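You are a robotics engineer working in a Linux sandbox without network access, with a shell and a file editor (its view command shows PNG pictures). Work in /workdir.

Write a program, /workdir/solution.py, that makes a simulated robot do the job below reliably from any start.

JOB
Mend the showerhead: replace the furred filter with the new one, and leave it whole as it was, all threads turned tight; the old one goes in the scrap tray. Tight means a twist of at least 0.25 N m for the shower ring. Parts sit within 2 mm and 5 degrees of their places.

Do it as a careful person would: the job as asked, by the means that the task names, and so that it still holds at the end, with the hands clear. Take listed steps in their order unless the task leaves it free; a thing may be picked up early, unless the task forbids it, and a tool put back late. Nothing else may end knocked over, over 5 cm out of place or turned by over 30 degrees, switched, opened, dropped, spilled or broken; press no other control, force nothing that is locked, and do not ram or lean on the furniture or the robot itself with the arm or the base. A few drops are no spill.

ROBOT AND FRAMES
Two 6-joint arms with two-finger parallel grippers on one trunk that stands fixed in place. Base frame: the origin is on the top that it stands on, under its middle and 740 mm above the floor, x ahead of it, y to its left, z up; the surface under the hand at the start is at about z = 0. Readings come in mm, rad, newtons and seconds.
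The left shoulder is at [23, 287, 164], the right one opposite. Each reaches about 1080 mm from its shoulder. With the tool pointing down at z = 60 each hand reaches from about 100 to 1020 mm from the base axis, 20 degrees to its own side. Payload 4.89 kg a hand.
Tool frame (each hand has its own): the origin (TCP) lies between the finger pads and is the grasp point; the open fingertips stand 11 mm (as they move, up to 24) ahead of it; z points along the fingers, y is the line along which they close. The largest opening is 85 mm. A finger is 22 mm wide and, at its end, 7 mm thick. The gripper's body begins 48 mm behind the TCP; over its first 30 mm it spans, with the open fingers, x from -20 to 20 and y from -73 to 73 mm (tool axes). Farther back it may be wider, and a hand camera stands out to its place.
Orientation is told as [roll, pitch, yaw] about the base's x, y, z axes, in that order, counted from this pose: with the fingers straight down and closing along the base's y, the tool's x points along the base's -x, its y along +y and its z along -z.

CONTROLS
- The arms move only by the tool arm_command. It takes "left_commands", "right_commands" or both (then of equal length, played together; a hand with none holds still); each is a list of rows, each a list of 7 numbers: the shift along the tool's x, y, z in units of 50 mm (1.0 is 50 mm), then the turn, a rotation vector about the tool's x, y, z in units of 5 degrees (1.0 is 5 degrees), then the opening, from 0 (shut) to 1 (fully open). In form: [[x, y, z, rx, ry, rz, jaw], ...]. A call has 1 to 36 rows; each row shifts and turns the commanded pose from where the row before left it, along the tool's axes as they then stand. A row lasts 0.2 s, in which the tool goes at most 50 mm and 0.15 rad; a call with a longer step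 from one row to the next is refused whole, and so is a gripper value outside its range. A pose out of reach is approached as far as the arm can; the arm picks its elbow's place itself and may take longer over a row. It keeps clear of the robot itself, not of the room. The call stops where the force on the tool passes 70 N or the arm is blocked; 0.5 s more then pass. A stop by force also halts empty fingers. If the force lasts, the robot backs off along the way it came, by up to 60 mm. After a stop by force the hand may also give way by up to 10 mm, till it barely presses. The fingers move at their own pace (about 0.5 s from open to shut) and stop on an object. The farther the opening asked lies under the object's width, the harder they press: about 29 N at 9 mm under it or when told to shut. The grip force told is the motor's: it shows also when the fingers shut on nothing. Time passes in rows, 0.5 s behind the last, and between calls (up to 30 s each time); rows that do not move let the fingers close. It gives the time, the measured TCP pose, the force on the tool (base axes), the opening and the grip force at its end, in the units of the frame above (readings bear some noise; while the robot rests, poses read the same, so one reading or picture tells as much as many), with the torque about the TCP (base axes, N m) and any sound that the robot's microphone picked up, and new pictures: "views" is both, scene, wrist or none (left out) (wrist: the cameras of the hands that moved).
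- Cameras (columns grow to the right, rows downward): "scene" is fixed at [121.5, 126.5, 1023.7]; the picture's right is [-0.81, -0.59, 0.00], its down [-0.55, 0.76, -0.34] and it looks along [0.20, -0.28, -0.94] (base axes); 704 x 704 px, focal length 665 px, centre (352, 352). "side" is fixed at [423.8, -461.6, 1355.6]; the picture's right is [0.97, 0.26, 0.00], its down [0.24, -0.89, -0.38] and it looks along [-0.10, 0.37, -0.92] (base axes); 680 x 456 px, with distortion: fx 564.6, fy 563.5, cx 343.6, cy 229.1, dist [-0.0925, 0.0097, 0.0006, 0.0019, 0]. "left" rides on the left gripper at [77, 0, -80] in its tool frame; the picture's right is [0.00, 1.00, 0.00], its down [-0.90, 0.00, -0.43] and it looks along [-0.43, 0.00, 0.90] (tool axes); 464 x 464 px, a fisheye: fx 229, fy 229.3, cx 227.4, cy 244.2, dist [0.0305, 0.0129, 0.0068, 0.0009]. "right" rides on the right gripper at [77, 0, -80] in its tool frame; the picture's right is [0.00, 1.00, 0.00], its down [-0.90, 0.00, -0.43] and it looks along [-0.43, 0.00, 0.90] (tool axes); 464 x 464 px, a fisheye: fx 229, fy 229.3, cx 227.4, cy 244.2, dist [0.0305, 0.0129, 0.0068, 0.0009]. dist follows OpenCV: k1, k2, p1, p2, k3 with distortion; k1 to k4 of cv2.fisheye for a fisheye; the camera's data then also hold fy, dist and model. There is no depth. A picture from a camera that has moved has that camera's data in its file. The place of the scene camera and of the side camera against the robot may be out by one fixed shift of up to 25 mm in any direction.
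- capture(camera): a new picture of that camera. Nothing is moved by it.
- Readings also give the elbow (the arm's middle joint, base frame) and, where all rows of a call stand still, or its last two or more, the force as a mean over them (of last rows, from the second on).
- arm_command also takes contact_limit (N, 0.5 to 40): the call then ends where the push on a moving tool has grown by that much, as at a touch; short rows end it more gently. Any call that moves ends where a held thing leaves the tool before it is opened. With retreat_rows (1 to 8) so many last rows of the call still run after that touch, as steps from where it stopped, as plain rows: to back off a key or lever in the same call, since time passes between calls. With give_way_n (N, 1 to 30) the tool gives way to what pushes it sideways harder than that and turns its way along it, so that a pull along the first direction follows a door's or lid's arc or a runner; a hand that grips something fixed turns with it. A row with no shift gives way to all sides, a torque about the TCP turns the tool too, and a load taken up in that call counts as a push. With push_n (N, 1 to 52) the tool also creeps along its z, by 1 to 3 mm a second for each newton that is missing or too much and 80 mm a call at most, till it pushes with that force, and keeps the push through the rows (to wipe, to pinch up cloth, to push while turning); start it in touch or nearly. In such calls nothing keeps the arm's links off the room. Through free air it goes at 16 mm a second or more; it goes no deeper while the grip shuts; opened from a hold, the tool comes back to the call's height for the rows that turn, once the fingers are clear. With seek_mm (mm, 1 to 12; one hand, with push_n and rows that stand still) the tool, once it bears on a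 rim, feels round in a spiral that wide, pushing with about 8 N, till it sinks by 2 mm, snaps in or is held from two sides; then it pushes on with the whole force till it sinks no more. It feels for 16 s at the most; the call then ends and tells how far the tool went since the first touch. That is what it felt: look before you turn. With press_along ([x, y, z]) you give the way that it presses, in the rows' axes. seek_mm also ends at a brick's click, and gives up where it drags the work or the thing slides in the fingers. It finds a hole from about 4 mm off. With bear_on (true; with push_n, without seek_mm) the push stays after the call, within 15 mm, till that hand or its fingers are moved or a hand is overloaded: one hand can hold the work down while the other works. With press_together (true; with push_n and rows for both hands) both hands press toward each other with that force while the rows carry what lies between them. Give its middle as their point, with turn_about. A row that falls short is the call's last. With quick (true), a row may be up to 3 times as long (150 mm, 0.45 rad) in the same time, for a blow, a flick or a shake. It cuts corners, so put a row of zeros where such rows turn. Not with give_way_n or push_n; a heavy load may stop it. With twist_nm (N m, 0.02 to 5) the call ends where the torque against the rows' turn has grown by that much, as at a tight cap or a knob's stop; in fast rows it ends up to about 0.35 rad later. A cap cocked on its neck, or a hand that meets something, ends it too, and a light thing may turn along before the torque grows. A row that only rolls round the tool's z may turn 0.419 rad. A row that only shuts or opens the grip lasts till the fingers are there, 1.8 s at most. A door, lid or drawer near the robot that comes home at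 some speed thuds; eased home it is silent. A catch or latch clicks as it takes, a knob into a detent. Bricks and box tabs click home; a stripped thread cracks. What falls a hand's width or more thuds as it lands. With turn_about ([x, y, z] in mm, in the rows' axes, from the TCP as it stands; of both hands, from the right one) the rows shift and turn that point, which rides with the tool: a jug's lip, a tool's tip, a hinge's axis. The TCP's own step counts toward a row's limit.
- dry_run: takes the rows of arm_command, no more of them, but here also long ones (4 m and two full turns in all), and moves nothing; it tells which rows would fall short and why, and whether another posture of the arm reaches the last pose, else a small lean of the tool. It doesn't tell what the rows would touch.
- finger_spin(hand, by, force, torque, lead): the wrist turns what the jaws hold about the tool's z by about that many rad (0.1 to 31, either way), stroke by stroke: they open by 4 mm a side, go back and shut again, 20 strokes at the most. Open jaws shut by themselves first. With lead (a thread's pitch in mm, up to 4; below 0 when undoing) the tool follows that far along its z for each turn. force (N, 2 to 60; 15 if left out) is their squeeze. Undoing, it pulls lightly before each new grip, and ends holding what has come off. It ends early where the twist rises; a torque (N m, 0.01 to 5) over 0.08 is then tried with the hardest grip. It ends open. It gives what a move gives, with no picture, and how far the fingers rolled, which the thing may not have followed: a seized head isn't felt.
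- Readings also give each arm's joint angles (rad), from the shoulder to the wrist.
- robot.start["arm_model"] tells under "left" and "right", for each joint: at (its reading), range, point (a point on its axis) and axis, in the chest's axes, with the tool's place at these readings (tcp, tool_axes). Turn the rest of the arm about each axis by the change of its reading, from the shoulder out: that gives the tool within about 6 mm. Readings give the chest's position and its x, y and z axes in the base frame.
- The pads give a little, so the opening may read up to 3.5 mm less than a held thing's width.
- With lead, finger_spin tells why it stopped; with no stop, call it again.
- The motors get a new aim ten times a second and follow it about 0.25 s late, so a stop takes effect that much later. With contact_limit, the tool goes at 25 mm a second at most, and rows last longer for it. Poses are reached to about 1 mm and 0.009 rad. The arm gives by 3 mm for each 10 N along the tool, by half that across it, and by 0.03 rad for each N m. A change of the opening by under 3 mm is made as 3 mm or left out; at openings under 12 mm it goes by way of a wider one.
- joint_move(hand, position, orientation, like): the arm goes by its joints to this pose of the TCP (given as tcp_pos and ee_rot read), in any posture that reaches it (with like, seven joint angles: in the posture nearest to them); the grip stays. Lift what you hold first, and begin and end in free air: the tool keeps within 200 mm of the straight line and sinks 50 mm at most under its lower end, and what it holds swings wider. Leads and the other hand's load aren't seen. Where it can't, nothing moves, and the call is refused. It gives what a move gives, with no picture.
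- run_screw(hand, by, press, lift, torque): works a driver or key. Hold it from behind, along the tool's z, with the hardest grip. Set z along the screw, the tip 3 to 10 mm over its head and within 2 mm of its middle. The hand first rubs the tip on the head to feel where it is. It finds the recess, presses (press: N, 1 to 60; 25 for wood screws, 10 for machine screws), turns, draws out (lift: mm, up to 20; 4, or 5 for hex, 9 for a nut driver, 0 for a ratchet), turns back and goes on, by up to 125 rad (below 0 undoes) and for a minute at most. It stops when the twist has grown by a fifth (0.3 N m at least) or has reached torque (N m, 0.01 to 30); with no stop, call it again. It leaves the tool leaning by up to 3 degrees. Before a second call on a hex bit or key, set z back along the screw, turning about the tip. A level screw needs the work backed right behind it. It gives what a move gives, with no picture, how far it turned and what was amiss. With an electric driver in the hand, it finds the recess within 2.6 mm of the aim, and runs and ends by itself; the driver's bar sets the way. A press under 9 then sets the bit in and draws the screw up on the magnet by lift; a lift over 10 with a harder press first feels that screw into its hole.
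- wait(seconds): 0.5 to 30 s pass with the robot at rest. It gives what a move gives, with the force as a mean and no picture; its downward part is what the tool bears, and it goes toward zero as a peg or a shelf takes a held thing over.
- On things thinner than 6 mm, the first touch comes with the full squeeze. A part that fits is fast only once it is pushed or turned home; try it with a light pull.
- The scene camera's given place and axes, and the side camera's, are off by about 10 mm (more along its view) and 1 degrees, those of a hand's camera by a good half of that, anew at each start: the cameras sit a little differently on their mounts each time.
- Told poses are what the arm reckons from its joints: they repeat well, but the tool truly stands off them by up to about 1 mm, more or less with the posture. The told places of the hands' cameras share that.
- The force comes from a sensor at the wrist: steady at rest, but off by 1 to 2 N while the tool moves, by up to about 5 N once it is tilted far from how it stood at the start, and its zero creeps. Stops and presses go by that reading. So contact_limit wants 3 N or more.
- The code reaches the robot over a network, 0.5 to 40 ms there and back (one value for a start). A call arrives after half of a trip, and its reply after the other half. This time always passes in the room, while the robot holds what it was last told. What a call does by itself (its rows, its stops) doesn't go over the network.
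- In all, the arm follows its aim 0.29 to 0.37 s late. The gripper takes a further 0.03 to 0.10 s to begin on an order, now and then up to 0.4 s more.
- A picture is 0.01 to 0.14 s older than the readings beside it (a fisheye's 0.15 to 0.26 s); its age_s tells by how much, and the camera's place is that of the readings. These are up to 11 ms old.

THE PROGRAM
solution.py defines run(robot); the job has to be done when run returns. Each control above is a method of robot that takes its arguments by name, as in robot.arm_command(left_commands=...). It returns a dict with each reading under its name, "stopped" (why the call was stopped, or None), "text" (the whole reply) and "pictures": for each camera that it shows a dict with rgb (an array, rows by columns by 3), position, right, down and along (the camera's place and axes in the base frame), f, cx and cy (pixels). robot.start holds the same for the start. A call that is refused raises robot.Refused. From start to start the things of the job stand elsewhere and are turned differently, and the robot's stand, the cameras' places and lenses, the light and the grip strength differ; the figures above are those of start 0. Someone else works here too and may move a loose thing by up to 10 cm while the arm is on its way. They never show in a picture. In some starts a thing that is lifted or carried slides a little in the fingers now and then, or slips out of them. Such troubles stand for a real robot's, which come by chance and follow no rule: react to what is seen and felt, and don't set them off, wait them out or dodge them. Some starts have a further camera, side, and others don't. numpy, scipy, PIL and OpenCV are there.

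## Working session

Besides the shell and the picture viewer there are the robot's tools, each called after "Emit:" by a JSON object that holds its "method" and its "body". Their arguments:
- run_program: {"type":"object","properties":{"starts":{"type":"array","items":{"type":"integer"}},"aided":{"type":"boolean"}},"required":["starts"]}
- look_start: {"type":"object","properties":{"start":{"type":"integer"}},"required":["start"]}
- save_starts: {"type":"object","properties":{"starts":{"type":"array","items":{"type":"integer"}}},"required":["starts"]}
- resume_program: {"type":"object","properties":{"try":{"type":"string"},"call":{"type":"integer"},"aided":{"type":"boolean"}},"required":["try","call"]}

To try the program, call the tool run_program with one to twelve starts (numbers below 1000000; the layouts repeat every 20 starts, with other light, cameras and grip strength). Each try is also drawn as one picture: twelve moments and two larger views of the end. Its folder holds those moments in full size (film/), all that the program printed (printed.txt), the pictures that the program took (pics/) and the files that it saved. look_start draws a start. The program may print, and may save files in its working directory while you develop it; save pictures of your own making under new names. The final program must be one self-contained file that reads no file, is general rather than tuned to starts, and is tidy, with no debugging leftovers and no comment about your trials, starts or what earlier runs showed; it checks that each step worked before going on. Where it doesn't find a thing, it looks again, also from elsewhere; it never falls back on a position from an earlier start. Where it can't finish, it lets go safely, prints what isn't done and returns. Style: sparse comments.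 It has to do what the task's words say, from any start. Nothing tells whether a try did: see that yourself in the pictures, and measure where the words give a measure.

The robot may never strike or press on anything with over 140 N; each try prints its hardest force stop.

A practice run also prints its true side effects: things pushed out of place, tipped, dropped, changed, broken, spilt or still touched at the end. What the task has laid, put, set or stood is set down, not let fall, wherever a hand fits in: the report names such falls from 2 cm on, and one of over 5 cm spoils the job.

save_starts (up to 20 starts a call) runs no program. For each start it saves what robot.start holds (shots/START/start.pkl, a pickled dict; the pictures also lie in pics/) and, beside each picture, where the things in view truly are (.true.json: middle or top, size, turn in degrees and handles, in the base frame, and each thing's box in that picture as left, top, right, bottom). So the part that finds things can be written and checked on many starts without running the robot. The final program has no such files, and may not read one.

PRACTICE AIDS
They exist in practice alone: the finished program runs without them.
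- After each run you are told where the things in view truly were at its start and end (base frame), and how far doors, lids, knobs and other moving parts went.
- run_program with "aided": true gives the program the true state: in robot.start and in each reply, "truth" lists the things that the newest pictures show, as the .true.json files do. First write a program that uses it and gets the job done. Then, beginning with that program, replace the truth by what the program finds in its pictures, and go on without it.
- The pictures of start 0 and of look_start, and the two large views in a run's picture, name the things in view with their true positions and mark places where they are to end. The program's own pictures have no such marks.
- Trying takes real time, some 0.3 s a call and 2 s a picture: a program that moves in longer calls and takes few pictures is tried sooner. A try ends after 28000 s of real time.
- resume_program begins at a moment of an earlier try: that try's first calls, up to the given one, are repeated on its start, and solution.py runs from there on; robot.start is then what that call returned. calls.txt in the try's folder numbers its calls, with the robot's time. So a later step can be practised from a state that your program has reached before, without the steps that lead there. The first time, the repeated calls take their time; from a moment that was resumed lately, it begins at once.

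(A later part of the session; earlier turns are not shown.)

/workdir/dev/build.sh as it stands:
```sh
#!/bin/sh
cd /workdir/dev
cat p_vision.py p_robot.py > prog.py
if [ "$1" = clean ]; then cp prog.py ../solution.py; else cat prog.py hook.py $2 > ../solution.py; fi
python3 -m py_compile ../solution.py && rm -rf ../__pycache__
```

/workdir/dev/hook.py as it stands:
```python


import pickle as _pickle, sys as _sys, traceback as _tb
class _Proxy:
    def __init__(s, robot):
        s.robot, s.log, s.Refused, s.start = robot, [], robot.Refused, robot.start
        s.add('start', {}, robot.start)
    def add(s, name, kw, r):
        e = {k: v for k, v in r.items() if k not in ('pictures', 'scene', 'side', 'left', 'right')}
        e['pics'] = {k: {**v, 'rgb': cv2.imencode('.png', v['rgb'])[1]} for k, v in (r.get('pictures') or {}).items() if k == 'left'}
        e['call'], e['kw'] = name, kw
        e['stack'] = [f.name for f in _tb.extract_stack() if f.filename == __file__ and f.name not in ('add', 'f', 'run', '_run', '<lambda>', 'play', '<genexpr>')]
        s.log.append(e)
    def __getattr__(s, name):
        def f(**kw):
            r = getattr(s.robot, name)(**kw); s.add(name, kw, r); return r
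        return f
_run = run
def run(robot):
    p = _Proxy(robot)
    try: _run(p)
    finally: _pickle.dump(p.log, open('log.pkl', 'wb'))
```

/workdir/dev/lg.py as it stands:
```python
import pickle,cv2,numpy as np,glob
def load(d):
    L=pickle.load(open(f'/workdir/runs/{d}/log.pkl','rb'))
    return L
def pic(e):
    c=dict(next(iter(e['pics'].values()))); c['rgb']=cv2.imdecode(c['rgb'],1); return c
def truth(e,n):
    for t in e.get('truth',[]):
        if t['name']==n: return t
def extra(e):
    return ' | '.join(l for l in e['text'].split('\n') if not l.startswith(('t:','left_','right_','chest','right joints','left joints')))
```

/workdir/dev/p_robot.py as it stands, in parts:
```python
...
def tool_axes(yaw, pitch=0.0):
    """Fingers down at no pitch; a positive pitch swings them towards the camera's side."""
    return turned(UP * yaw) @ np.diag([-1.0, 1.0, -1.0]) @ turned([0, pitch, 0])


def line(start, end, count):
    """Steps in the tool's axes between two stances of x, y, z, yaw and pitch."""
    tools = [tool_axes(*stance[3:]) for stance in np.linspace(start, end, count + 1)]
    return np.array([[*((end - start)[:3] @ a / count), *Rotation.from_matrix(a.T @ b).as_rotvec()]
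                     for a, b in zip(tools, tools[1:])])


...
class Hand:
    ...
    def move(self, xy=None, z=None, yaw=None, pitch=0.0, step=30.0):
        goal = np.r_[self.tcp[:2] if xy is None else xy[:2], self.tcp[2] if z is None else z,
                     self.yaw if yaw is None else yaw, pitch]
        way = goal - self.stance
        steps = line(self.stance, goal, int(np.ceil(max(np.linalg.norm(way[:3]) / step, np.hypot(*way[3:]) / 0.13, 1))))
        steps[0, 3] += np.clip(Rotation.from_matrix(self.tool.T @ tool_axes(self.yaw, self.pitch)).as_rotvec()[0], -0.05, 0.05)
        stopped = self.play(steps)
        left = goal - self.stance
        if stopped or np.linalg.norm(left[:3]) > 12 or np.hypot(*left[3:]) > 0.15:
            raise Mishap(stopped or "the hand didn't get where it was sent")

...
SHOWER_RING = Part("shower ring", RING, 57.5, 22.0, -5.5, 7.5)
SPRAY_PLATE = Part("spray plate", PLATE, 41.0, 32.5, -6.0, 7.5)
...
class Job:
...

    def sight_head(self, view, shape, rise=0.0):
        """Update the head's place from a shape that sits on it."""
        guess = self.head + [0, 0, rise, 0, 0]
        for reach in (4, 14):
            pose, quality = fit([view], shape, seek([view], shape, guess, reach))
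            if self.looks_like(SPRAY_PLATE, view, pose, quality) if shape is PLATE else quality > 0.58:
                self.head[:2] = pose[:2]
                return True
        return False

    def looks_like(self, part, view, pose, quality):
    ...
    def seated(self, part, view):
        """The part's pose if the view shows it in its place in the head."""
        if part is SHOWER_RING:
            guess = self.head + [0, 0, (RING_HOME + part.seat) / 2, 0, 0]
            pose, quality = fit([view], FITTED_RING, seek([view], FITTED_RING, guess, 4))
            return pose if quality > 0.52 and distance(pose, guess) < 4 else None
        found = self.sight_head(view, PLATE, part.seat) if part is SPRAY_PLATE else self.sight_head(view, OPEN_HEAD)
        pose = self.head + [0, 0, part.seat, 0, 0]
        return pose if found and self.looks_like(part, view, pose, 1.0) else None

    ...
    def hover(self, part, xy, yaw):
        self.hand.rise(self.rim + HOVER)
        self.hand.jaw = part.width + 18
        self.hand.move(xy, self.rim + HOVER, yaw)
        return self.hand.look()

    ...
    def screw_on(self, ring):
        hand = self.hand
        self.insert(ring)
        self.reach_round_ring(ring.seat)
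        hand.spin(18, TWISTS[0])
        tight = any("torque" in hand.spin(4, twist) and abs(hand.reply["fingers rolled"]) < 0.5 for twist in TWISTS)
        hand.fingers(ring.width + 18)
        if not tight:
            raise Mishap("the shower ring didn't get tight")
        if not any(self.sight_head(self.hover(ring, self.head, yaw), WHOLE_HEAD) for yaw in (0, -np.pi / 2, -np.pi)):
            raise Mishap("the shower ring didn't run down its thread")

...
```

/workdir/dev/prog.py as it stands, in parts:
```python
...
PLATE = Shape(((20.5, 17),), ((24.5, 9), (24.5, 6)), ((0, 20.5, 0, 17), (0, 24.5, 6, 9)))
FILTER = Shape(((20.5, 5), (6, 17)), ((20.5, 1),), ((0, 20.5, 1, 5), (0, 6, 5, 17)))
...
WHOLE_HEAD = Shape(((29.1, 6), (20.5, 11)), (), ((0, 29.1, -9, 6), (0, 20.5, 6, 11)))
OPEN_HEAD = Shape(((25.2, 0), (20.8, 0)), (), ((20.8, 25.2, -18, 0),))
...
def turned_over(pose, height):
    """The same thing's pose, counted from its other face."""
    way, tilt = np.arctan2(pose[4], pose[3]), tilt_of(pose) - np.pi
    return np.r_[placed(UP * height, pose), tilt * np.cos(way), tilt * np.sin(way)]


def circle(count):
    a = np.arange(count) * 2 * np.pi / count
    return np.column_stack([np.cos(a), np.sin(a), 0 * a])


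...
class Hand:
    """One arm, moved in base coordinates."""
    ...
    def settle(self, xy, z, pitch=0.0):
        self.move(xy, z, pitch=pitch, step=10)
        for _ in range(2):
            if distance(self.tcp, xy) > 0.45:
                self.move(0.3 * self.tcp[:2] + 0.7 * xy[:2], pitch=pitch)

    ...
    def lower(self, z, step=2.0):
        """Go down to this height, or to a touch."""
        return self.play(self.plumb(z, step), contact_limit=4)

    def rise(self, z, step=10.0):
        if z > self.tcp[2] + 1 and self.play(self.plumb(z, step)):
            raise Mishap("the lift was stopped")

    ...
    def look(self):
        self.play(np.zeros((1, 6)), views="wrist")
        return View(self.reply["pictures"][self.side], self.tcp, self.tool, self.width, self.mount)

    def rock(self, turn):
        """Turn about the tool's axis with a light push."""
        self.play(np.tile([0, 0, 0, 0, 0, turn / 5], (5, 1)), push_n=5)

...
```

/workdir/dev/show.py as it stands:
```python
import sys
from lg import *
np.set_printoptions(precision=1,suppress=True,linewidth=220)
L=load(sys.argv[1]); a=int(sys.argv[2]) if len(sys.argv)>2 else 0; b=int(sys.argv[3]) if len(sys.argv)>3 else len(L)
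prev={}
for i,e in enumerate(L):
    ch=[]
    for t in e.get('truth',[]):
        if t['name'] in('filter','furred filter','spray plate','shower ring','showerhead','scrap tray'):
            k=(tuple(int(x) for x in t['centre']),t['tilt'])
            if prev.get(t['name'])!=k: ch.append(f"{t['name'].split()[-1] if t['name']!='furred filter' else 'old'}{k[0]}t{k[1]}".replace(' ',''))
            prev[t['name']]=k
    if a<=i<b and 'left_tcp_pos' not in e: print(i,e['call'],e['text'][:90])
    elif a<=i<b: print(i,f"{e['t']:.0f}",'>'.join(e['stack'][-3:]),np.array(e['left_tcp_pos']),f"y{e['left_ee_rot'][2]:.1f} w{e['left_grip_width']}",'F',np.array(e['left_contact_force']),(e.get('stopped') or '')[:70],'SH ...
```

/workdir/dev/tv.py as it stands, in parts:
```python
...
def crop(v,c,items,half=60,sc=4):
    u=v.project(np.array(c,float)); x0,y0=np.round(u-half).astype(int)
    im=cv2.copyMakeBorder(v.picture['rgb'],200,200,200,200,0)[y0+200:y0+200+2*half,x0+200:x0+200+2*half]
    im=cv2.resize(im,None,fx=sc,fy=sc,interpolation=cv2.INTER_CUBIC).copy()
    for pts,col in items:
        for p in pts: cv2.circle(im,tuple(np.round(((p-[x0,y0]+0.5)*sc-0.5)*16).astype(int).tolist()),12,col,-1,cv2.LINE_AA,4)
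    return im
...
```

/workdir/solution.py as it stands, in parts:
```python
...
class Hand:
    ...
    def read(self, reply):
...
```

View /tmp/a.png

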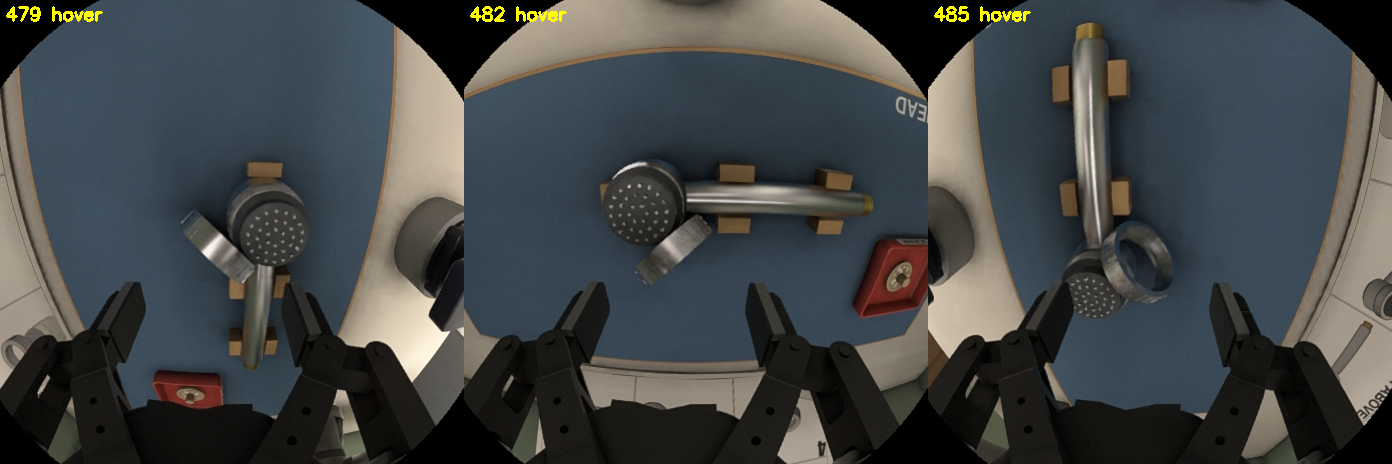

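```bash
cd /workdir/dev; ./build.sh clean; awk 'length>120{print FILENAME": "FNR": "length": "$0}' ../solution.py; python3 -m pyflakes ../solution.py 2>&1 | head; python3 - <<'E'
import re,collections
s=open('/workdir/solution.py').read()
names=re.findall(r'^\s*def (\w+)|^([A-Z_]+) =|^class (\w+)',s,re.M)
for t in names:
    n=''.join(t)
    if len(re.findall(r'\b'+n+r'\b',s))<2: print('unused',n)
E
grep -n '#' ../solution.py; wc ../solution.py
```

```text
../solution.py: 450: 127:         steps[0, 3] += np.clip(Rotation.from_matrix(self.tool.T @ tool_axes(self.yaw, self.pitch)).as_rotvec()[0], -0.05, 0.05)
../solution.py: 696: 126:         if quality > 0.62 and (part.shape is not FILTER or any(self.looks_like(part, view, pose, quality) for view in views)):
../solution.py: 901: 125:         if not (self.sight_head(view, PLATE, SPRAY_PLATE.seat) if part is SHOWER_RING else self.sight_head(view, OPEN_HEAD)):
python3.13: No module named pyflakes
35:# Loose parts count from their foot, the head from the rim of its bore.
515:# A part that leans less than STEEP drops upright when set down; the hand can tip it by the span of TIP_PITCHES.
520:# The idle arm leans back, so that the working arm reaches the whole board.
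552:    # Looking
578:                    # Once more, now that the camera is calibrated.
731:    # Handling
966:    # The thread
 1029  5403 46212 ../solution.py
```

```bash
cd /workdir/dev; python3 - <<'E'
s=open('p_robot.py').read()
def rep(a,b):
    global s
    assert s.count(a)==1,(s.count(a),a)
    s=s.replace(a,b)
rep('''        steps = line(self.stance, goal, int(np.ceil(max(np.linalg.norm(way[:3]) / step, np.hypot(*way[3:]) / 0.13, 1))))
        steps[0, 3] += np.clip(Rotation.from_matrix(self.tool.T @ tool_axes(self.yaw, self.pitch)).as_rotvec()[0], -0.05, 0.05)
''','''        count = int(np.ceil(max(np.linalg.norm(way[:3]) / step, np.hypot(*way[3:]) / 0.13, 1)))
        steps = line(self.stance, goal, count)
        roll = Rotation.from_matrix(self.tool.T @ tool_axes(self.yaw, self.pitch)).as_rotvec()[0]
        steps[0, 3] += np.clip(roll, -0.05, 0.05)
''')
rep('''        if quality > 0.62 and (part.shape is not FILTER or any(self.looks_like(part, view, pose, quality) for view in views)):
            return turned_over(pose, part.shape.height)
        return None
''','''        if part.shape is FILTER and not any(self.looks_like(part, view, pose, quality) for view in views):
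            return None
        return turned_over(pose, part.shape.height) if quality > 0.62 else None
''')
rep('''        if not (self.sight_head(view, PLATE, SPRAY_PLATE.seat) if part is SHOWER_RING else self.sight_head(view, OPEN_HEAD)):
''','''        shape, rise = (PLATE, SPRAY_PLATE.seat) if part is SHOWER_RING else (OPEN_HEAD, 0.0)
        if not self.sight_head(view, shape, rise):
''')
rep('''        found = self.sight_head(view, PLATE, part.seat) if part is SPRAY_PLATE else self.sight_head(view, OPEN_HEAD)
''','''        shape, rise = (PLATE, part.seat) if part is SPRAY_PLATE else (OPEN_HEAD, 0.0)
        found = self.sight_head(view, shape, rise)
''')
rep('''    def sight_head(self, view, shape, rise=0.0):''','''    def sight_head(self, view, shape, rise):''')
rep('''        if not any(self.sight_head(self.hover(ring, self.head, yaw), WHOLE_HEAD) for yaw in (0, -np.pi / 2, -np.pi)):
''','''        views = (self.hover(ring, self.head, yaw) for yaw in (0, -np.pi / 2, -np.pi))
        if not any(self.sight_head(view, WHOLE_HEAD, 0.0) for view in views):
''')
open('p_robot.py','w').write(s)
E
./build.sh clean; cp prog.py v7.py; awk 'length>120{print FNR": "length": "$0}' ../solution.py
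```

```text
(no output)
```

Emit:
{"method": "run_program", "body": {"starts": [200,201,202,203,204,205,206,207,208,209,211,212]}}

```text
start 200: the program ran to its end; ended at 363 s after 157 calls; force stops 0; side effects: none; picture: runs/031_start200/film.png
truly, at the start (base frame, mm): filter middle [233.0, -166.0, 21.0], turned 171.0 degrees; spray plate middle [300.0, -80.0, 55.0], turned -90.0 degrees; shower ring middle [300.0, -80.0, 50.0], turned -90.0 degrees; scrap top [380.0, 190.0, 16.0], turned -90.0 degrees; showerhead leaflet middle [631.0, -12.0, 133.0], turned -92.0 degrees; scrap tray middle [380.0, 190.0, 23.0], turned -90.0 degrees; showerhead middle [300.0, -4.0, 32.0], turned -90.0 degrees; blue work board middle [350.0, -50.0, 16.0], turned -90.0 degrees
truly, at the end (base frame, mm): filter middle [300.0, -80.0, 43.0], turned 171.0 degrees; spray plate middle [300.0, -80.0, 55.0], turned -90.0 degrees; shower ring middle [300.0, -80.0, 50.0], turned -3.0 degrees; furred filter middle [382.0, 190.0, 25.0], turned -90.0 degrees; scrap top [380.0, 190.0, 16.0], turned -90.0 degrees; showerhead middle [300.0, -3.0, 32.0], turned -90.0 degrees; blue work board middle [350.0, -50.0, 16.0], turned -90.0 degrees; scrap tray middle [380.0, 190.0, 23.0], turned -90.0 degrees; showerhead leaflet middle [631.0, -12.0, 133.0], turned -92.0 degrees
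The showerhead is mended.

start 201: the program ran to its end; ended at 425 s after 174 calls; force stops 0; side effects: none; picture: runs/031_start201/film.png
truly, at the start (base frame, mm): filter middle [221.0, -98.0, 21.0], turned -50.0 degrees; spray plate middle [300.0, -80.0, 55.0], turned -90.0 degrees; shower ring middle [300.0, -80.0, 50.0], turned -90.0 degrees; scrap top [380.0, 190.0, 16.0], turned -90.0 degrees; showerhead leaflet middle [635.0, -69.0, 133.0], turned -93.0 degrees; scrap tray middle [380.0, 190.0, 23.0], turned -90.0 degrees; blue work board middle [350.0, -50.0, 16.0], turned -90.0 degrees; showerhead middle [300.0, -4.0, 32.0], turned -90.0 degrees; letter box door of flat 7 middle [262.0, -646.0, 267.0], turned to 0.0 degrees (shut 0.0, open 88.0); letter box door of flat 5 middle [262.0, -646.0, 392.0], turned to 0.0 degrees (shut 0.0, open 88.0)
truly, at the end (base frame, mm): filter middle [300.0, -80.0, 43.0], turned -50.0 degrees; spray plate middle [300.0, -80.0, 55.0], turned -89.0 degrees; shower ring middle [300.0, -80.0, 50.0], turned 6.0 degrees; furred filter middle [381.0, 190.0, 25.0], turned -90.0 degrees; scrap top [380.0, 190.0, 16.0], turned -90.0 degrees; showerhead middle [300.0, -3.0, 32.0], turned -90.0 degrees; blue work board middle [350.0, -50.0, 16.0], turned -90.0 degrees; scrap tray middle [380.0, 190.0, 23.0], turned -90.0 degrees; showerhead leaflet middle [635.0, -69.0, 133.0], turned -93.0 degrees
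truly, parts that move: letter box door of flat 7 turns from 0 (shut) to 88 (open) degrees: 0 at the start, 0 to 0 on the way, 0 at the end; letter box door of flat 5 turns from 0 (shut) to 88 (open) degrees: 0 at the start, 0 to 0 on the way, 0 at the end
The showerhead is mended.

start 202: the program ran to its end; ended at 382 s after 162 calls; force stops 0; side effects: none; picture: runs/031_start202/film.png
truly, at the start (base frame, mm): filter middle [234.0, -257.0, 21.0], turned 60.0 degrees; spray plate middle [300.0, -80.0, 55.0], turned -90.0 degrees; shower ring middle [300.0, -80.0, 50.0], turned -90.0 degrees; scrap top [380.0, 190.0, 16.0], turned -90.0 degrees; showerhead leaflet middle [638.0, -30.0, 133.0], turned -89.0 degrees; scrap tray middle [380.0, 190.0, 23.0], turned -90.0 degrees; blue work board middle [350.0, -50.0, 16.0], turned -90.0 degrees; showerhead middle [300.0, -4.0, 32.0], turned -90.0 degrees
truly, at the end (base frame, mm): filter middle [300.0, -79.0, 43.0], turned 60.0 degrees; spray plate middle [300.0, -79.0, 55.0], turned -90.0 degrees; shower ring middle [300.0, -79.0, 50.0], turned -9.0 degrees; furred filter middle [382.0, 191.0, 25.0], turned -90.0 degrees; scrap top [380.0, 190.0, 16.0], turned -90.0 degrees; showerhead middle [300.0, -3.0, 32.0], turned -90.0 degrees; blue work board middle [350.0, -50.0, 16.0], turned -90.0 degrees; scrap tray middle [380.0, 190.0, 23.0], turned -90.0 degrees; showerhead leaflet middle [638.0, -30.0, 133.0], turned -89.0 degrees
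The showerhead is mended.

start 203: the program ran to its end; ended at 437 s after 179 calls; force stops 0; side effects: none; picture: runs/031_start203/film.png
truly, at the start (base frame, mm): filter middle [209.0, -208.0, 21.0], turned -89.0 degrees; spray plate middle [300.0, -80.0, 55.0], turned -90.0 degrees; shower ring middle [300.0, -80.0, 50.0], turned -90.0 degrees; scrap top [380.0, 190.0, 16.0], turned -90.0 degrees; showerhead leaflet middle [629.0, -25.0, 133.0], turned -89.0 degrees; scrap tray middle [380.0, 190.0, 23.0], turned -90.0 degrees; blue work board middle [350.0, -50.0, 16.0], turned -90.0 degrees; showerhead middle [300.0, -4.0, 32.0], turned -90.0 degrees
truly, at the end (base frame, mm): filter middle [300.0, -79.0, 43.0], turned -89.0 degrees; spray plate middle [300.0, -79.0, 55.0], turned -90.0 degrees; shower ring middle [300.0, -79.0, 50.0], turned 9.0 degrees; furred filter middle [381.0, 190.0, 25.0], turned -82.0 degrees; scrap top [380.0, 190.0, 16.0], turned -90.0 degrees; showerhead middle [300.0, -3.0, 32.0], turned -90.0 degrees; blue work board middle [350.0, -50.0, 16.0], turned -90.0 degrees; scrap tray middle [380.0, 190.0, 23.0], turned -90.0 degrees; showerhead leaflet middle [629.0, -25.0, 133.0], turned -89.0 degrees
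The showerhead is mended.

start 204: the program ran to its end; ended at 429 s after 184 calls; force stops 0; side effects: none; picture: runs/031_start204/film.png
truly, at the start (base frame, mm): filter middle [157.0, 24.0, 21.0], turned 12.0 degrees; spray plate middle [250.0, 20.0, 55.0], turned -90.0 degrees; shower ring middle [250.0, 20.0, 50.0], turned -90.0 degrees; scrap top [330.0, 290.0, 16.0], turned -90.0 degrees; showerhead leaflet middle [591.0, 55.0, 133.0], turned -92.0 degrees; scrap tray middle [330.0, 290.0, 23.0], turned -90.0 degrees; blue work board middle [300.0, 50.0, 16.0], turned -90.0 degrees; showerhead middle [250.0, 96.0, 32.0], turned -90.0 degrees
truly, at the end (base frame, mm): filter middle [250.0, 21.0, 43.0], turned 4.0 degrees; spray plate middle [249.0, 21.0, 55.0], turned -90.0 degrees; shower ring middle [249.0, 21.0, 50.0], turned -4.0 degrees; furred filter middle [331.0, 291.0, 25.0], turned -90.0 degrees; scrap top [330.0, 290.0, 16.0], turned -90.0 degrees; showerhead middle [249.0, 97.0, 32.0], turned -90.0 degrees; blue work board middle [300.0, 50.0, 16.0], turned -90.0 degrees; scrap tray middle [330.0, 290.0, 23.0], turned -90.0 degrees; showerhead leaflet middle [591.0, 55.0, 133.0], turned -92.0 degrees
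Trying again: the new filter slipped out of the fingers.
The showerhead is mended.

start 205: the program ran to its end; ended at 612 s after 274 calls; force stops 0; side effects: none; picture: runs/031_start205/film.png
truly, at the start (base frame, mm): filter middle [205.0, -185.0, 21.0], turned -36.0 degrees; spray plate middle [300.0, -80.0, 55.0], turned -90.0 degrees; shower ring middle [300.0, -80.0, 50.0], turned -90.0 degrees; scrap top [380.0, 190.0, 16.0], turned -90.0 degrees; showerhead leaflet middle [636.0, -8.0, 133.0], turned -92.0 degrees; scrap tray middle [380.0, 190.0, 23.0], turned -90.0 degrees; showerhead middle [300.0, -4.0, 32.0], turned -90.0 degrees; blue work board middle [350.0, -50.0, 16.0], turned -90.0 degrees
truly, at the end (base frame, mm): filter middle [300.0, -80.0, 43.0], turned -37.0 degrees; spray plate middle [300.0, -80.0, 55.0], turned -90.0 degrees; shower ring middle [299.0, -80.0, 50.0], turned 15.0 degrees; furred filter middle [383.0, 189.0, 25.0], turned -90.0 degrees; scrap top [380.0, 190.0, 16.0], turned -90.0 degrees; showerhead middle [299.0, -4.0, 32.0], turned -90.0 degrees; blue work board middle [350.0, -50.0, 16.0], turned -90.0 degrees; scrap tray middle [380.0, 190.0, 23.0], turned -90.0 degrees; showerhead leaflet middle [636.0, -8.0, 133.0], turned -92.0 degrees
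Trying again: the shower ring wasn't caught.
Trying again: the shower ring didn't go in.
Trying again: the shower ring didn't go in.
The showerhead is mended.

start 206: the program ran to its end; ended at 393 s after 166 calls; force stops 0; side effects: none; picture: runs/031_start206/film.png
truly, at the start (base frame, mm): filter middle [280.0, -184.0, 21.0], turned -56.0 degrees; spray plate middle [300.0, -80.0, 55.0], turned -90.0 degrees; shower ring middle [300.0, -80.0, 50.0], turned -90.0 degrees; scrap top [380.0, 190.0, 16.0], turned -90.0 degrees; showerhead leaflet middle [645.0, -7.0, 133.0], turned -90.0 degrees; scrap tray middle [380.0, 190.0, 23.0], turned -90.0 degrees; letter box door of flat 7 middle [262.0, -646.0, 267.0], turned to 0.0 degrees (shut 0.0, open 88.0); blue work board middle [350.0, -50.0, 16.0], turned -90.0 degrees; showerhead middle [300.0, -4.0, 32.0], turned -90.0 degrees
truly, at the end (base frame, mm): filter middle [300.0, -79.0, 43.0], turned -56.0 degrees; spray plate middle [300.0, -80.0, 55.0], turned -90.0 degrees; shower ring middle [300.0, -79.0, 50.0], turned -10.0 degrees; furred filter middle [381.0, 190.0, 25.0], turned -90.0 degrees; scrap top [380.0, 190.0, 16.0], turned -90.0 degrees; showerhead middle [300.0, -3.0, 32.0], turned -90.0 degrees; blue work board middle [350.0, -50.0, 16.0], turned -90.0 degrees; scrap tray middle [380.0, 190.0, 23.0], turned -90.0 degrees; showerhead leaflet middle [645.0, -7.0, 133.0], turned -90.0 degrees
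truly, parts that move: letter box door of flat 7 turns from 0 (shut) to 88 (open) degrees: 0 at the start, 0 to 0 on the way, 0 at the end
The showerhead is mended.

start 207: the program ran to its end; ended at 376 s after 165 calls; force stops 0; side effects: none; picture: runs/031_start207/film.png
truly, at the start (base frame, mm): filter middle [225.0, -40.0, 21.0], turned 161.0 degrees; spray plate middle [300.0, -80.0, 55.0], turned -90.0 degrees; shower ring middle [300.0, -80.0, 50.0], turned -90.0 degrees; scrap top [380.0, 190.0, 16.0], turned -90.0 degrees; showerhead leaflet middle [631.0, 4.0, 133.0], turned -92.0 degrees; scrap tray middle [380.0, 190.0, 23.0], turned -90.0 degrees
truly, at the end (base frame, mm): filter middle [300.0, -80.0, 43.0], turned 162.0 degrees; spray plate middle [300.0, -80.0, 55.0], turned -90.0 degrees; shower ring middle [300.0, -80.0, 50.0], turned -4.0 degrees; furred filter middle [381.0, 189.0, 25.0], turned -90.0 degrees; scrap top [380.0, 190.0, 16.0], turned -90.0 degrees; showerhead middle [300.0, -4.0, 32.0], turned -90.0 degrees; blue work board middle [350.0, -50.0, 16.0], turned -90.0 degrees; scrap tray middle [380.0, 190.0, 23.0], turned -90.0 degrees; showerhead leaflet middle [631.0, 4.0, 133.0], turned -92.0 degrees
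The showerhead is mended.

start 208: the program ran to its end; ended at 388 s after 171 calls; force stops 0; side effects: none; picture: runs/031_start208/film.png
truly, at the start (base frame, mm): filter middle [182.0, -72.0, 21.0], turned -57.0 degrees; spray plate middle [250.0, -80.0, 55.0], turned -90.0 degrees; shower ring middle [250.0, -80.0, 50.0], turned -90.0 degrees; scrap top [330.0, 190.0, 16.0], turned -90.0 degrees; showerhead leaflet middle [596.0, -129.0, 133.0], turned -89.0 degrees; scrap tray middle [330.0, 190.0, 23.0], turned -90.0 degrees
truly, at the end (base frame, mm): filter middle [250.0, -80.0, 43.0], turned -57.0 degrees; spray plate middle [251.0, -80.0, 55.0], turned -84.0 degrees; shower ring middle [250.0, -80.0, 50.0], turned 12.0 degrees; furred filter middle [330.0, 189.0, 25.0], turned -90.0 degrees; scrap top [330.0, 190.0, 16.0], turned -90.0 degrees; showerhead middle [250.0, -4.0, 32.0], turned -90.0 degrees; blue work board middle [300.0, -50.0, 16.0], turned -90.0 degrees; scrap tray middle [330.0, 190.0, 23.0], turned -90.0 degrees; showerhead leaflet middle [596.0, -129.0, 133.0], turned -89.0 degrees
The showerhead is mended.

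start 209: the program ran to its end; ended at 427 s after 185 calls; force stops 0; side effects: none; picture: runs/031_start209/film.png
truly, at the start (base frame, mm): filter middle [218.0, -96.0, 21.0], turned 123.0 degrees; spray plate middle [300.0, -30.0, 55.0], turned -90.0 degrees; shower ring middle [300.0, -30.0, 50.0], turned -90.0 degrees; scrap top [380.0, 240.0, 16.0], turned -90.0 degrees; showerhead leaflet middle [636.0, 25.0, 133.0], turned -89.0 degrees; scrap tray middle [380.0, 240.0, 23.0], turned -90.0 degrees; blue work board middle [350.0, 0.0, 16.0], turned -90.0 degrees; showerhead middle [300.0, 46.0, 32.0], turned -90.0 degrees
truly, at the end (base frame, mm): spray plate middle [300.0, -30.0, 55.0], turned -90.0 degrees; shower ring middle [300.0, -30.0, 50.0], turned -1.0 degrees; furred filter middle [381.0, 239.0, 25.0], turned -90.0 degrees; scrap top [380.0, 240.0, 16.0], turned -90.0 degrees; showerhead middle [301.0, 47.0, 32.0], turned -90.0 degrees; blue work board middle [350.0, 0.0, 16.0], turned -90.0 degrees; scrap tray middle [380.0, 240.0, 23.0], turned -90.0 degrees; showerhead leaflet middle [636.0, 25.0, 133.0], turned -89.0 degrees
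The showerhead is mended.

start 211: the program ran to its end; ended at 482 s after 206 calls; force stops 0; side effects: none; picture: runs/031_start211/film.png
truly, at the start (base frame, mm): filter middle [196.0, -251.0, 21.0], turned -53.0 degrees; spray plate middle [300.0, -80.0, 55.0], turned -90.0 degrees; shower ring middle [300.0, -80.0, 50.0], turned -90.0 degrees; scrap top [380.0, 190.0, 16.0], turned -90.0 degrees; showerhead leaflet middle [628.0, -61.0, 133.0], turned -90.0 degrees; scrap tray middle [380.0, 190.0, 23.0], turned -90.0 degrees; letter flap of flat 7 middle [262.0, -646.0, 300.0], turned to -0.0 degrees (shut 0.0, open 80.0); letter box door of flat 7 middle [262.0, -646.0, 267.0], turned to 0.0 degrees (shut 0.0, open 88.0); letter box door of flat 5 middle [262.0, -646.0, 392.0], turned to 0.0 degrees (shut 0.0, open 88.0); letter flap of flat 5 middle [262.0, -646.0, 425.0], turned to -0.0 degrees (shut 0.0, open 80.0); blue work board middle [350.0, -50.0, 16.0], turned -90.0 degrees; showerhead middle [300.0, -4.0, 32.0], turned -90.0 degrees
truly, at the end (base frame, mm): filter middle [300.0, -80.0, 43.0], turned -53.0 degrees; spray plate middle [300.0, -80.0, 55.0], turned -90.0 degrees; shower ring middle [300.0, -80.0, 50.0], turned -6.0 degrees; furred filter middle [381.0, 190.0, 25.0], turned -90.0 degrees; scrap top [380.0, 190.0, 16.0], turned -90.0 degrees; showerhead middle [300.0, -3.0, 32.0], turned -90.0 degrees; blue work board middle [350.0, -50.0, 16.0], turned -90.0 degrees; showerhead leaflet middle [628.0, -61.0, 133.0], turned -90.0 degrees; scrap tray middle [380.0, 190.0, 23.0], turned -90.0 degrees
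truly, parts that move: letter flap of flat 7 turns from 0 (shut) to 80 (open) degrees: -0 at the start, -0 to -0 on the way, -0 at the end; letter box door of flat 7 turns from 0 (shut) to 88 (open) degrees: 0 at the start, 0 to 0 on the way, 0 at the end; letter box door of flat 5 turns from 0 (shut) to 88 (open) degrees: 0 at the start, 0 to 0 on the way, 0 at the end; letter flap of flat 5 turns from 0 (shut) to 80 (open) degrees: -0 at the start, -0 to -0 on the way, -0 at the end
Trying again: stopped in row 5 (left hand): the held thing left the tool; the commanded pose is now the measured one.
Trying again: stopped in row 6 (left hand): the held thing left the tool; the commanded pose is now the measured one.
The showerhead is mended.

start 212: the program ran to its end; ended at 444 s after 182 calls; force stops 0; side effects: none; picture: runs/031_start212/film.png
truly, at the start (base frame, mm): filter middle [85.0, -137.0, 19.0], turned -96.0 degrees; spray plate middle [200.0, -30.0, 55.0], turned -90.0 degrees; shower ring middle [200.0, -30.0, 50.0], turned -90.0 degrees; scrap top [280.0, 240.0, 16.0], turned -90.0 degrees; showerhead leaflet middle [541.0, -12.0, 133.0], turned -91.0 degrees; scrap tray middle [280.0, 240.0, 23.0], turned -90.0 degrees
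truly, at the end (base frame, mm): filter middle [199.0, -31.0, 43.0], turned -100.0 degrees; spray plate middle [200.0, -30.0, 55.0], turned -83.0 degrees; shower ring middle [200.0, -30.0, 50.0], turned -11.0 degrees; furred filter middle [281.0, 241.0, 25.0], turned -90.0 degrees; scrap top [280.0, 240.0, 16.0], turned -90.0 degrees; showerhead middle [200.0, 46.0, 32.0], turned -90.0 degrees; blue work board middle [250.0, 0.0, 16.0], turned -90.0 degrees; scrap tray middle [280.0, 240.0, 23.0], turned -90.0 degrees; showerhead leaflet middle [541.0, -12.0, 133.0], turned -91.0 degrees
truly, parts that move: letter box door of flat 7 turns from 0 (shut) to 88 (open) degrees: 0 at the start, 0 to 0 on the way, 0 at the end; letter flap of flat 7 turns from 0 (shut) to 80 (open) degrees: -0 at the start, -0 to -0 on the way, -0 at the end
The showerhead is mended.
```

```bash
cd /workdir; cmp solution.py dev/v7.py && echo "solution.py == v7"; ls runs/031_start205 runs/031_start209; ls runs/031_start209/pics | tr '\n' ' '; echo; sed -n '150,275p' runs/031_start205/calls.txt | cut -c1-170 | head -20
```

```text
solution.py == v7
runs/031_start205:
calls.txt
film
film.png
pics
printed.txt
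solution.py

runs/031_start209:
calls.txt
film
film.png
pics
printed.txt
solution.py
000_left.json 000_left.png 000_right.json 000_right.png 000_scene.json 000_scene.png 000_side.json 000_side.png 007_left.json 007_left.png 010_left.json 010_left.png 013_left.json 013_left.png 015_left.json 015_left.png 018_left.json 018_left.png 020_left.json 020_left.png 023_left.json 023_left.png 025_left.json 025_left.png 028_left.json 028_left.png 030_left.json 030_left.png 038_left.json 038_left.png 058_left.json 058_left.png 076_left.json 076_left.png 088_left.json 088_left.png 097_left.json 097_left.png 100_left.json 100_left.png 103_left.json 103_left.png 106_left.json 106_left.png 109_left.json 109_left.png 113_left.json 113_left.png 116_left.json 116_left.png 119_left.json 119_left.png 131_left.json 131_left.png 141_left.json 141_left.png 144_left.json 144_left.png 155_left.json 155_left.png 165_left.json 165_left.png 168_left.json 168_left.png 176_left.json 176_left.png 187_left.json 187_left.png 200_left.json 200_left.png 
150 321.0 s arm_command
151 322.6 s arm_command
152 324.3 s arm_command
153 327.4 s arm_command
154 328.2 s arm_command
155 328.3 s dry_run
156 331.6 s arm_command
157 332.4 s arm_command
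158 332.4 s dry_run
159 335.7 s arm_command
160 336.6 s arm_command
161 336.6 s dry_run
162 339.9 s arm_command
163 340.8 s arm_command
164 340.8 s dry_run
165 344.1 s arm_command
166 344.9 s arm_command
167 374.9 s dry_run
168 381.4 s arm_command
169 382.3 s arm_command
```

View /workdir/runs/031_start209/film.png

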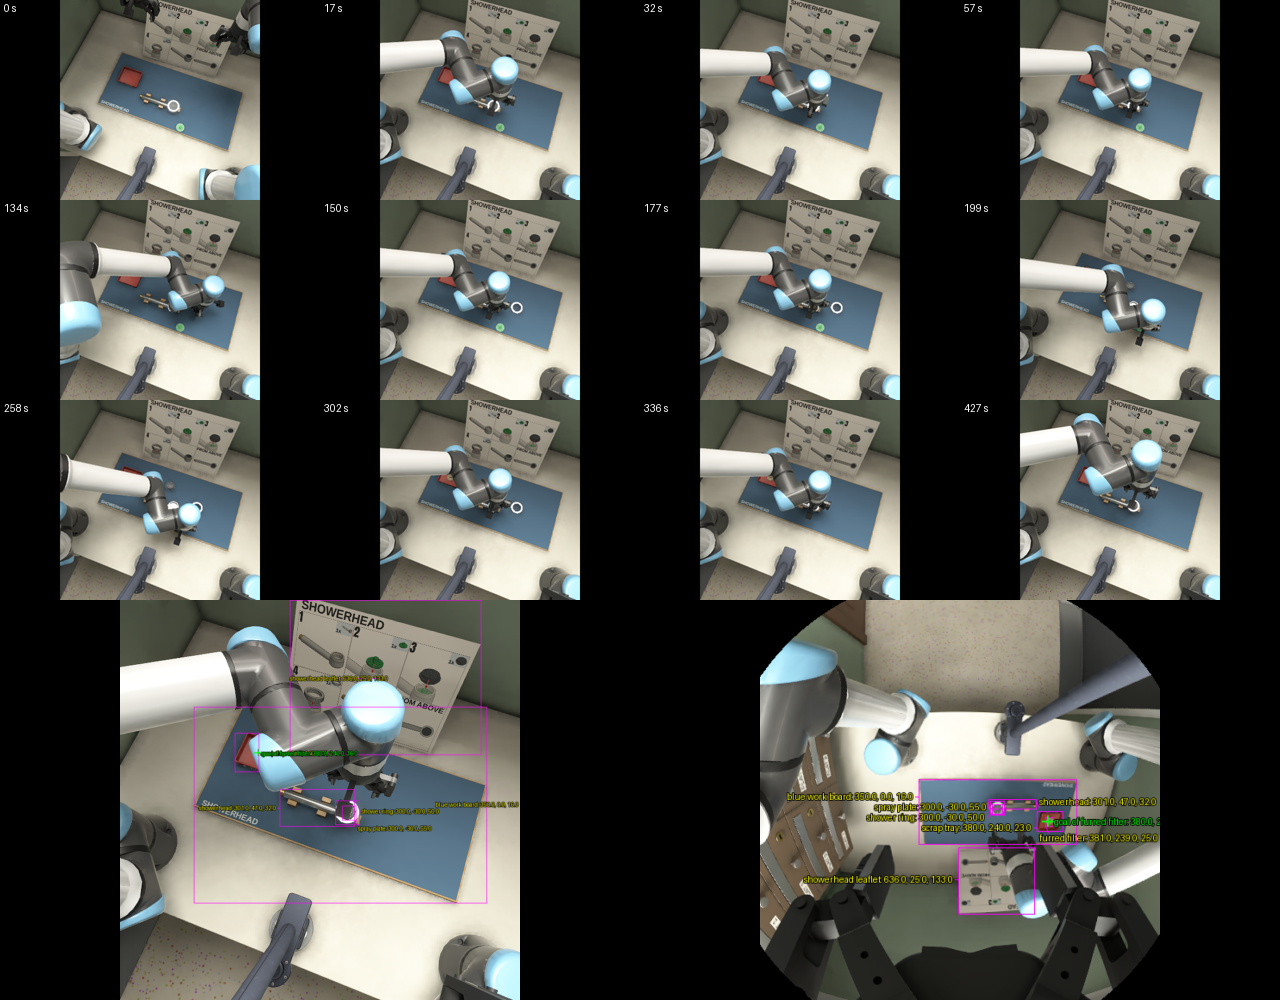

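```bash
cd /workdir; ls runs/031_start205/pics | grep png | tr '\n' ' '; python3 - <<'E'
from PIL import Image, ImageDraw
import glob
fs=[f'runs/031_start209/pics/{n}_left.png' for n in ('131','155','200')]
g=sorted(glob.glob('runs/031_start205/pics/*_left.png'))
fs+=g[-9:]
ims=[]
for f in fs:
    im=Image.open(f).convert('RGB').crop((82,90,382,390)); ImageDraw.Draw(im).text((4,4),f[14:17]+' '+f[-12:-9],fill='yellow'); ims.append(im)
W=Image.new('RGB',(1200,900))
for i,im in enumerate(ims): W.paste(im,(i%4*300,i//4*300))
W.save('/tmp/a.png')
E
```

```text
000_left.png 000_right.png 000_scene.png 000_side.png 009_left.png 011_left.png 014_left.png 016_left.png 019_left.png 022_left.png 024_left.png 027_left.png 029_left.png 037_left.png 058_left.png 080_left.png 093_left.png 102_left.png 105_left.png 107_left.png 111_left.png 114_left.png 118_left.png 121_left.png 124_left.png 136_left.png 144_left.png 147_left.png 158_left.png 166_left.png 170_left.png 183_left.png 186_left.png 189_left.png 192_left.png 196_left.png 198_left.png 201_left.png 211_left.png 236_left.png 244_left.png 268_left.png 276_left.png 287_left.png 297_left.png 
```

View /tmp/a.png

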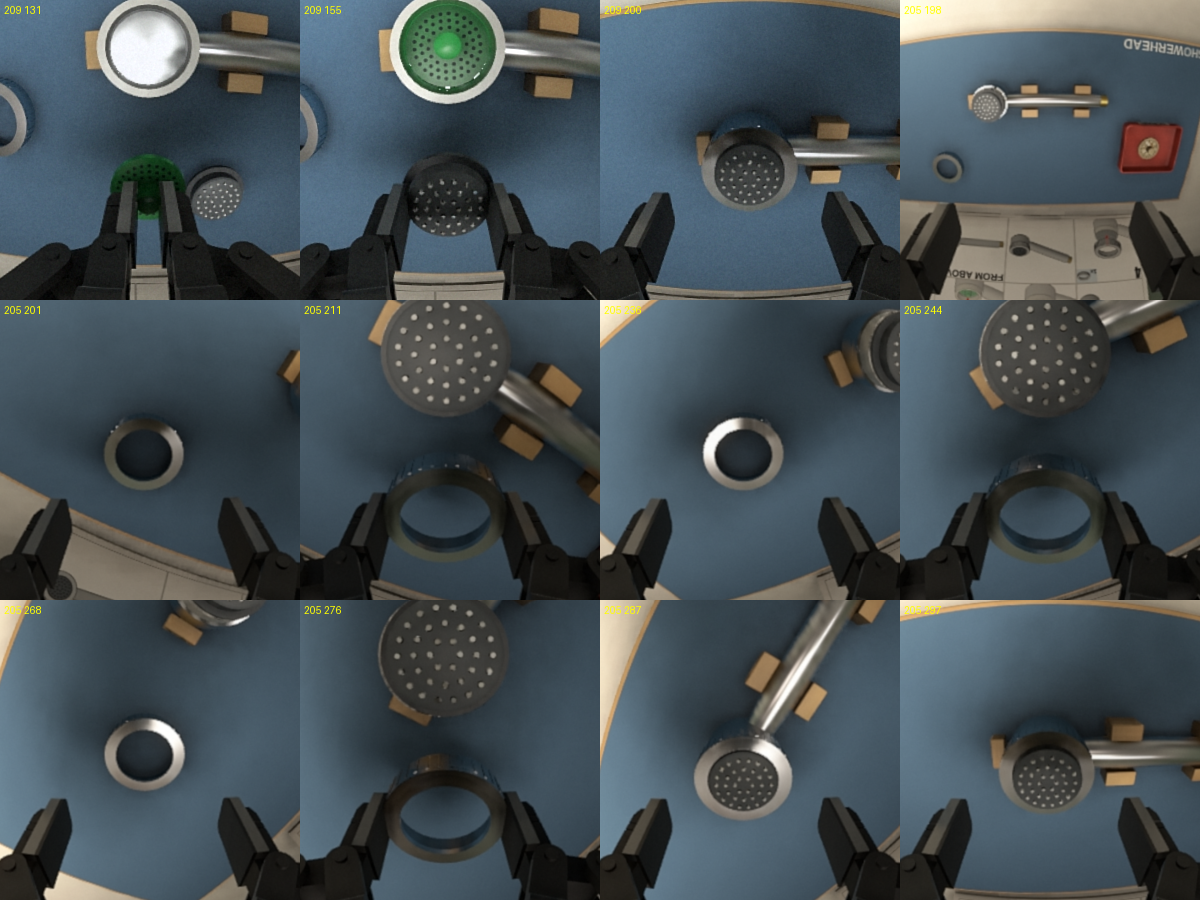

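```bash
cd /workdir/dev; ./build.sh
```

```text
(no output)
```

Emit:
{"method": "run_program", "body": {"starts": [205], "aided": true}}

```text
start 205: the program ran to its end; ended at 508 s after 217 calls; force stops 0; side effects: none; picture: runs/032_start205/film.png
truly, at the start (base frame, mm): filter middle [205.0, -185.0, 21.0], turned -36.0 degrees; spray plate middle [300.0, -80.0, 55.0], turned -90.0 degrees; shower ring middle [300.0, -80.0, 50.0], turned -90.0 degrees; scrap top [380.0, 190.0, 16.0], turned -90.0 degrees; showerhead leaflet middle [636.0, -8.0, 133.0], turned -92.0 degrees; scrap tray middle [380.0, 190.0, 23.0], turned -90.0 degrees; showerhead middle [300.0, -4.0, 32.0], turned -90.0 degrees; blue work board middle [350.0, -50.0, 16.0], turned -90.0 degrees
truly, at the end (base frame, mm): filter middle [299.0, -79.0, 43.0], turned -36.0 degrees; spray plate middle [299.0, -79.0, 55.0], turned -111.0 degrees; shower ring middle [300.0, -79.0, 50.0], turned -5.0 degrees; furred filter middle [381.0, 190.0, 25.0], turned -90.0 degrees; scrap top [380.0, 190.0, 16.0], turned -90.0 degrees; showerhead middle [300.0, -3.0, 32.0], turned -90.0 degrees; blue work board middle [350.0, -50.0, 16.0], turned -90.0 degrees; scrap tray middle [380.0, 190.0, 23.0], turned -90.0 degrees; showerhead leaflet middle [636.0, -8.0, 133.0], turned -92.0 degrees
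Trying again: the spray plate wasn't caught.
The showerhead is mended.
```

```bash
cd /workdir; cp dev/v7.py solution.py; cat runs/031_start205/pics/211_left.json | head -c 600; echo; sed -n '176,262p' runs/031_start205/calls.txt | awk '{printf "%s:%s%s ",$1,$2,($4=="arm_command"?"":"("$4")")}'; echo; cd dev; python3 show.py 032_start205 190 208 | cut -c1-150
```

```text
{"position": [297.0, -82.6, 150.5], "right": [-0.499, 0.8666, 0.0011], "down": [0.7797, 0.4483, 0.4371], "along": [0.3782, 0.219, -0.8994], "f": 229.0, "cx": 227.4, "cy": 244.2, "fy": 229.3, "dist": [0.0305, 0.0129, 0.0068, 0.0009], "model": "fisheye", "age_s": 0.216}
176:390.7 177:392.7 178:393.6 179:396.2 180:397.9 181:399.8 182:402.0 183:402.9 184:404.4 185:405.9 186:406.8 187:407.6 188:408.5 189:413.1 190:414.8 191:416.4 192:418.1 193:419.8 194:421.4 195:423.1 196:424.8 197:426.3 198:427.5 199:428.8 200:431.1 201:433.3 202:435.0 203:438.0 204:438.1(dry_run) 205:440.5 206:441.4 207:441.5(dry_run) 208:442.4 209:444.2 210:447.1 211:449.0 212:450.8 213:452.5 214:453.4 215:454.9 216:456.4 217:457.2 218:458.1 219:462.2 220:463.9 221:465.6 222:467.2 223:469.0 224:470.7 225:472.3 226:473.8 227:475.3 228:476.6 229:478.0 230:480.2 231:482.7 232:484.4 233:487.4 234:487.5(dry_run) 235:489.1 236:490.0 237:490.1(dry_run) 238:490.9 239:492.8 240:495.7 241:497.3 242:499.2 243:500.7 244:501.5 245:503.0 246:504.5 247:505.4 248:509.5 249:511.2 250:512.8 251:514.5 252:516.6 253:518.1 254:519.0 255:521.4 256:522.5 257:524.6 258:576.2(finger_spin) 259:588.1(finger_spin) 260:589.7 261:591.2 262:595.3 
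190 403 insert>carry>move [371.4 -78.1  71.8] y-0.0 w57.2 F [-0.2  0.2  0. ]    ring(371,-79,57)t0
191 404 screw_on>insert>look [371.3 -78.4  71.7] y-0.0 w57.2 F [ 0.   0.  -0.2]    
192 405 insert>carry>move [371.4 -78.5  93.1] y-0.0 w57.2 F [ 0.   0.4 -0.4]    ring(371,-79,78)t0
193 406 insert>carry>move [300.2 -79.2  92.8] y-0.0 w57.2 F [ 0.6 -0.1  0. ]    ring(300,-79,78)t0
194 407 feel_for_thread>settle>move [300.4 -79.2  92.6] y-0.0 w57.2 F [ 0.6  0.3 -0.1]    
195 412 insert>feel_for_thread>lower [300.3 -79.4  69.3] y-0.0 w56.8 F [-0.2  0.3  0.8] stopped in row 22 (left hand): the force on the tool changed b
196 414 insert>release>fingers [300.2 -79.4  69.3] y-0.0 w72.0 F [-0.2  0.2  0.6]    
197 416 insert>release>rise [300.2 -79.3 104.8] y-0.0 w72.0 F [-0.1 -0.1  0.3]    
198 417 insert>hover>move [299.9 -78.3 103.6] y-0.0 w76.0 F [-0.1 -0.5  0.2]    
199 418 insert>hover>look [299.9 -78.3 103.6] y-0.0 w76.0 F [ 0.2 -0.1  0.4]    
200 419 screw_on>reach_round_ring>move [300.2 -79.2 104.7] y-0.0 w76.0 F [0.  0.  0.7]    
201 420 reach_round_ring>settle>move [300.  -78.5  88.7] y0.0 w76.0 F [0.  0.2 0.6]    
202 422 screw_on>reach_round_ring>lower [299.8 -78.5  67.7] y0.0 w76.0 F [0.  0.3 0.5]    
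203 474 bring>screw_on>spin [298.1 -79.   64.9] y-2.4 w71.2 F [0.3 0.6 0.5] the twist at the wrist rose to the torque asked for   filter(299,-78,43)t0
204 486 bring>screw_on>spin [297.5 -78.9  65.5] y-2.4 w70.4 F [0.7 0.3 0.8] the twist at the wrist rose to the torque asked for   plate(300,-78,55)t0 
205 487 bring>screw_on>fingers [297.4 -79.   65.4] y-2.4 w75.2 F [0.3 0.2 0.8]    
206 489 screw_on>hover>rise [297.5 -78.5 104.9] y-2.4 w75.2 F [ 0.2 -0.2  0. ]    
207 493 screw_on>hover>move [299.7 -78.4 104.6] y-0.0 w75.2 F [ 0.6 -0.1  0.3]    
```

```bash
cd /workdir/dev; cat > e10.py <<'E'


def run(robot):
    np.set_printoptions(precision=1, suppress=True)
    h = Hand(robot, 'left'); h.jaw = 45.5
    def say(tag):
        T = {t['name']: t for t in h.reply.get('truth', [])}
        print(tag, h.tcp, h.width, np.array(h.reply['left_contact_force']), [(T[n]['centre'], T[n]['tilt']) for n in ('shower ring', 'spray plate') if n in T])
    h.look(); say('start'); aim = h.tcp[:2].copy()
    h.lower(65.5, 1.2); h.look(); say('lowered')
    for turn in (-0.5, 0.5) * 2:
        h.rock(turn); say('rock')
    z = h.tcp[2]
    for s in circle(6) * 0.8:
        h.rise(z + 3); h.settle(aim + s[:2], z + 3); h.lower(65.5, 1.2); say(f'shift {s[:2]}')
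E
cat prog.py e10.py > ../solution.py
```

```text
(no output)
```

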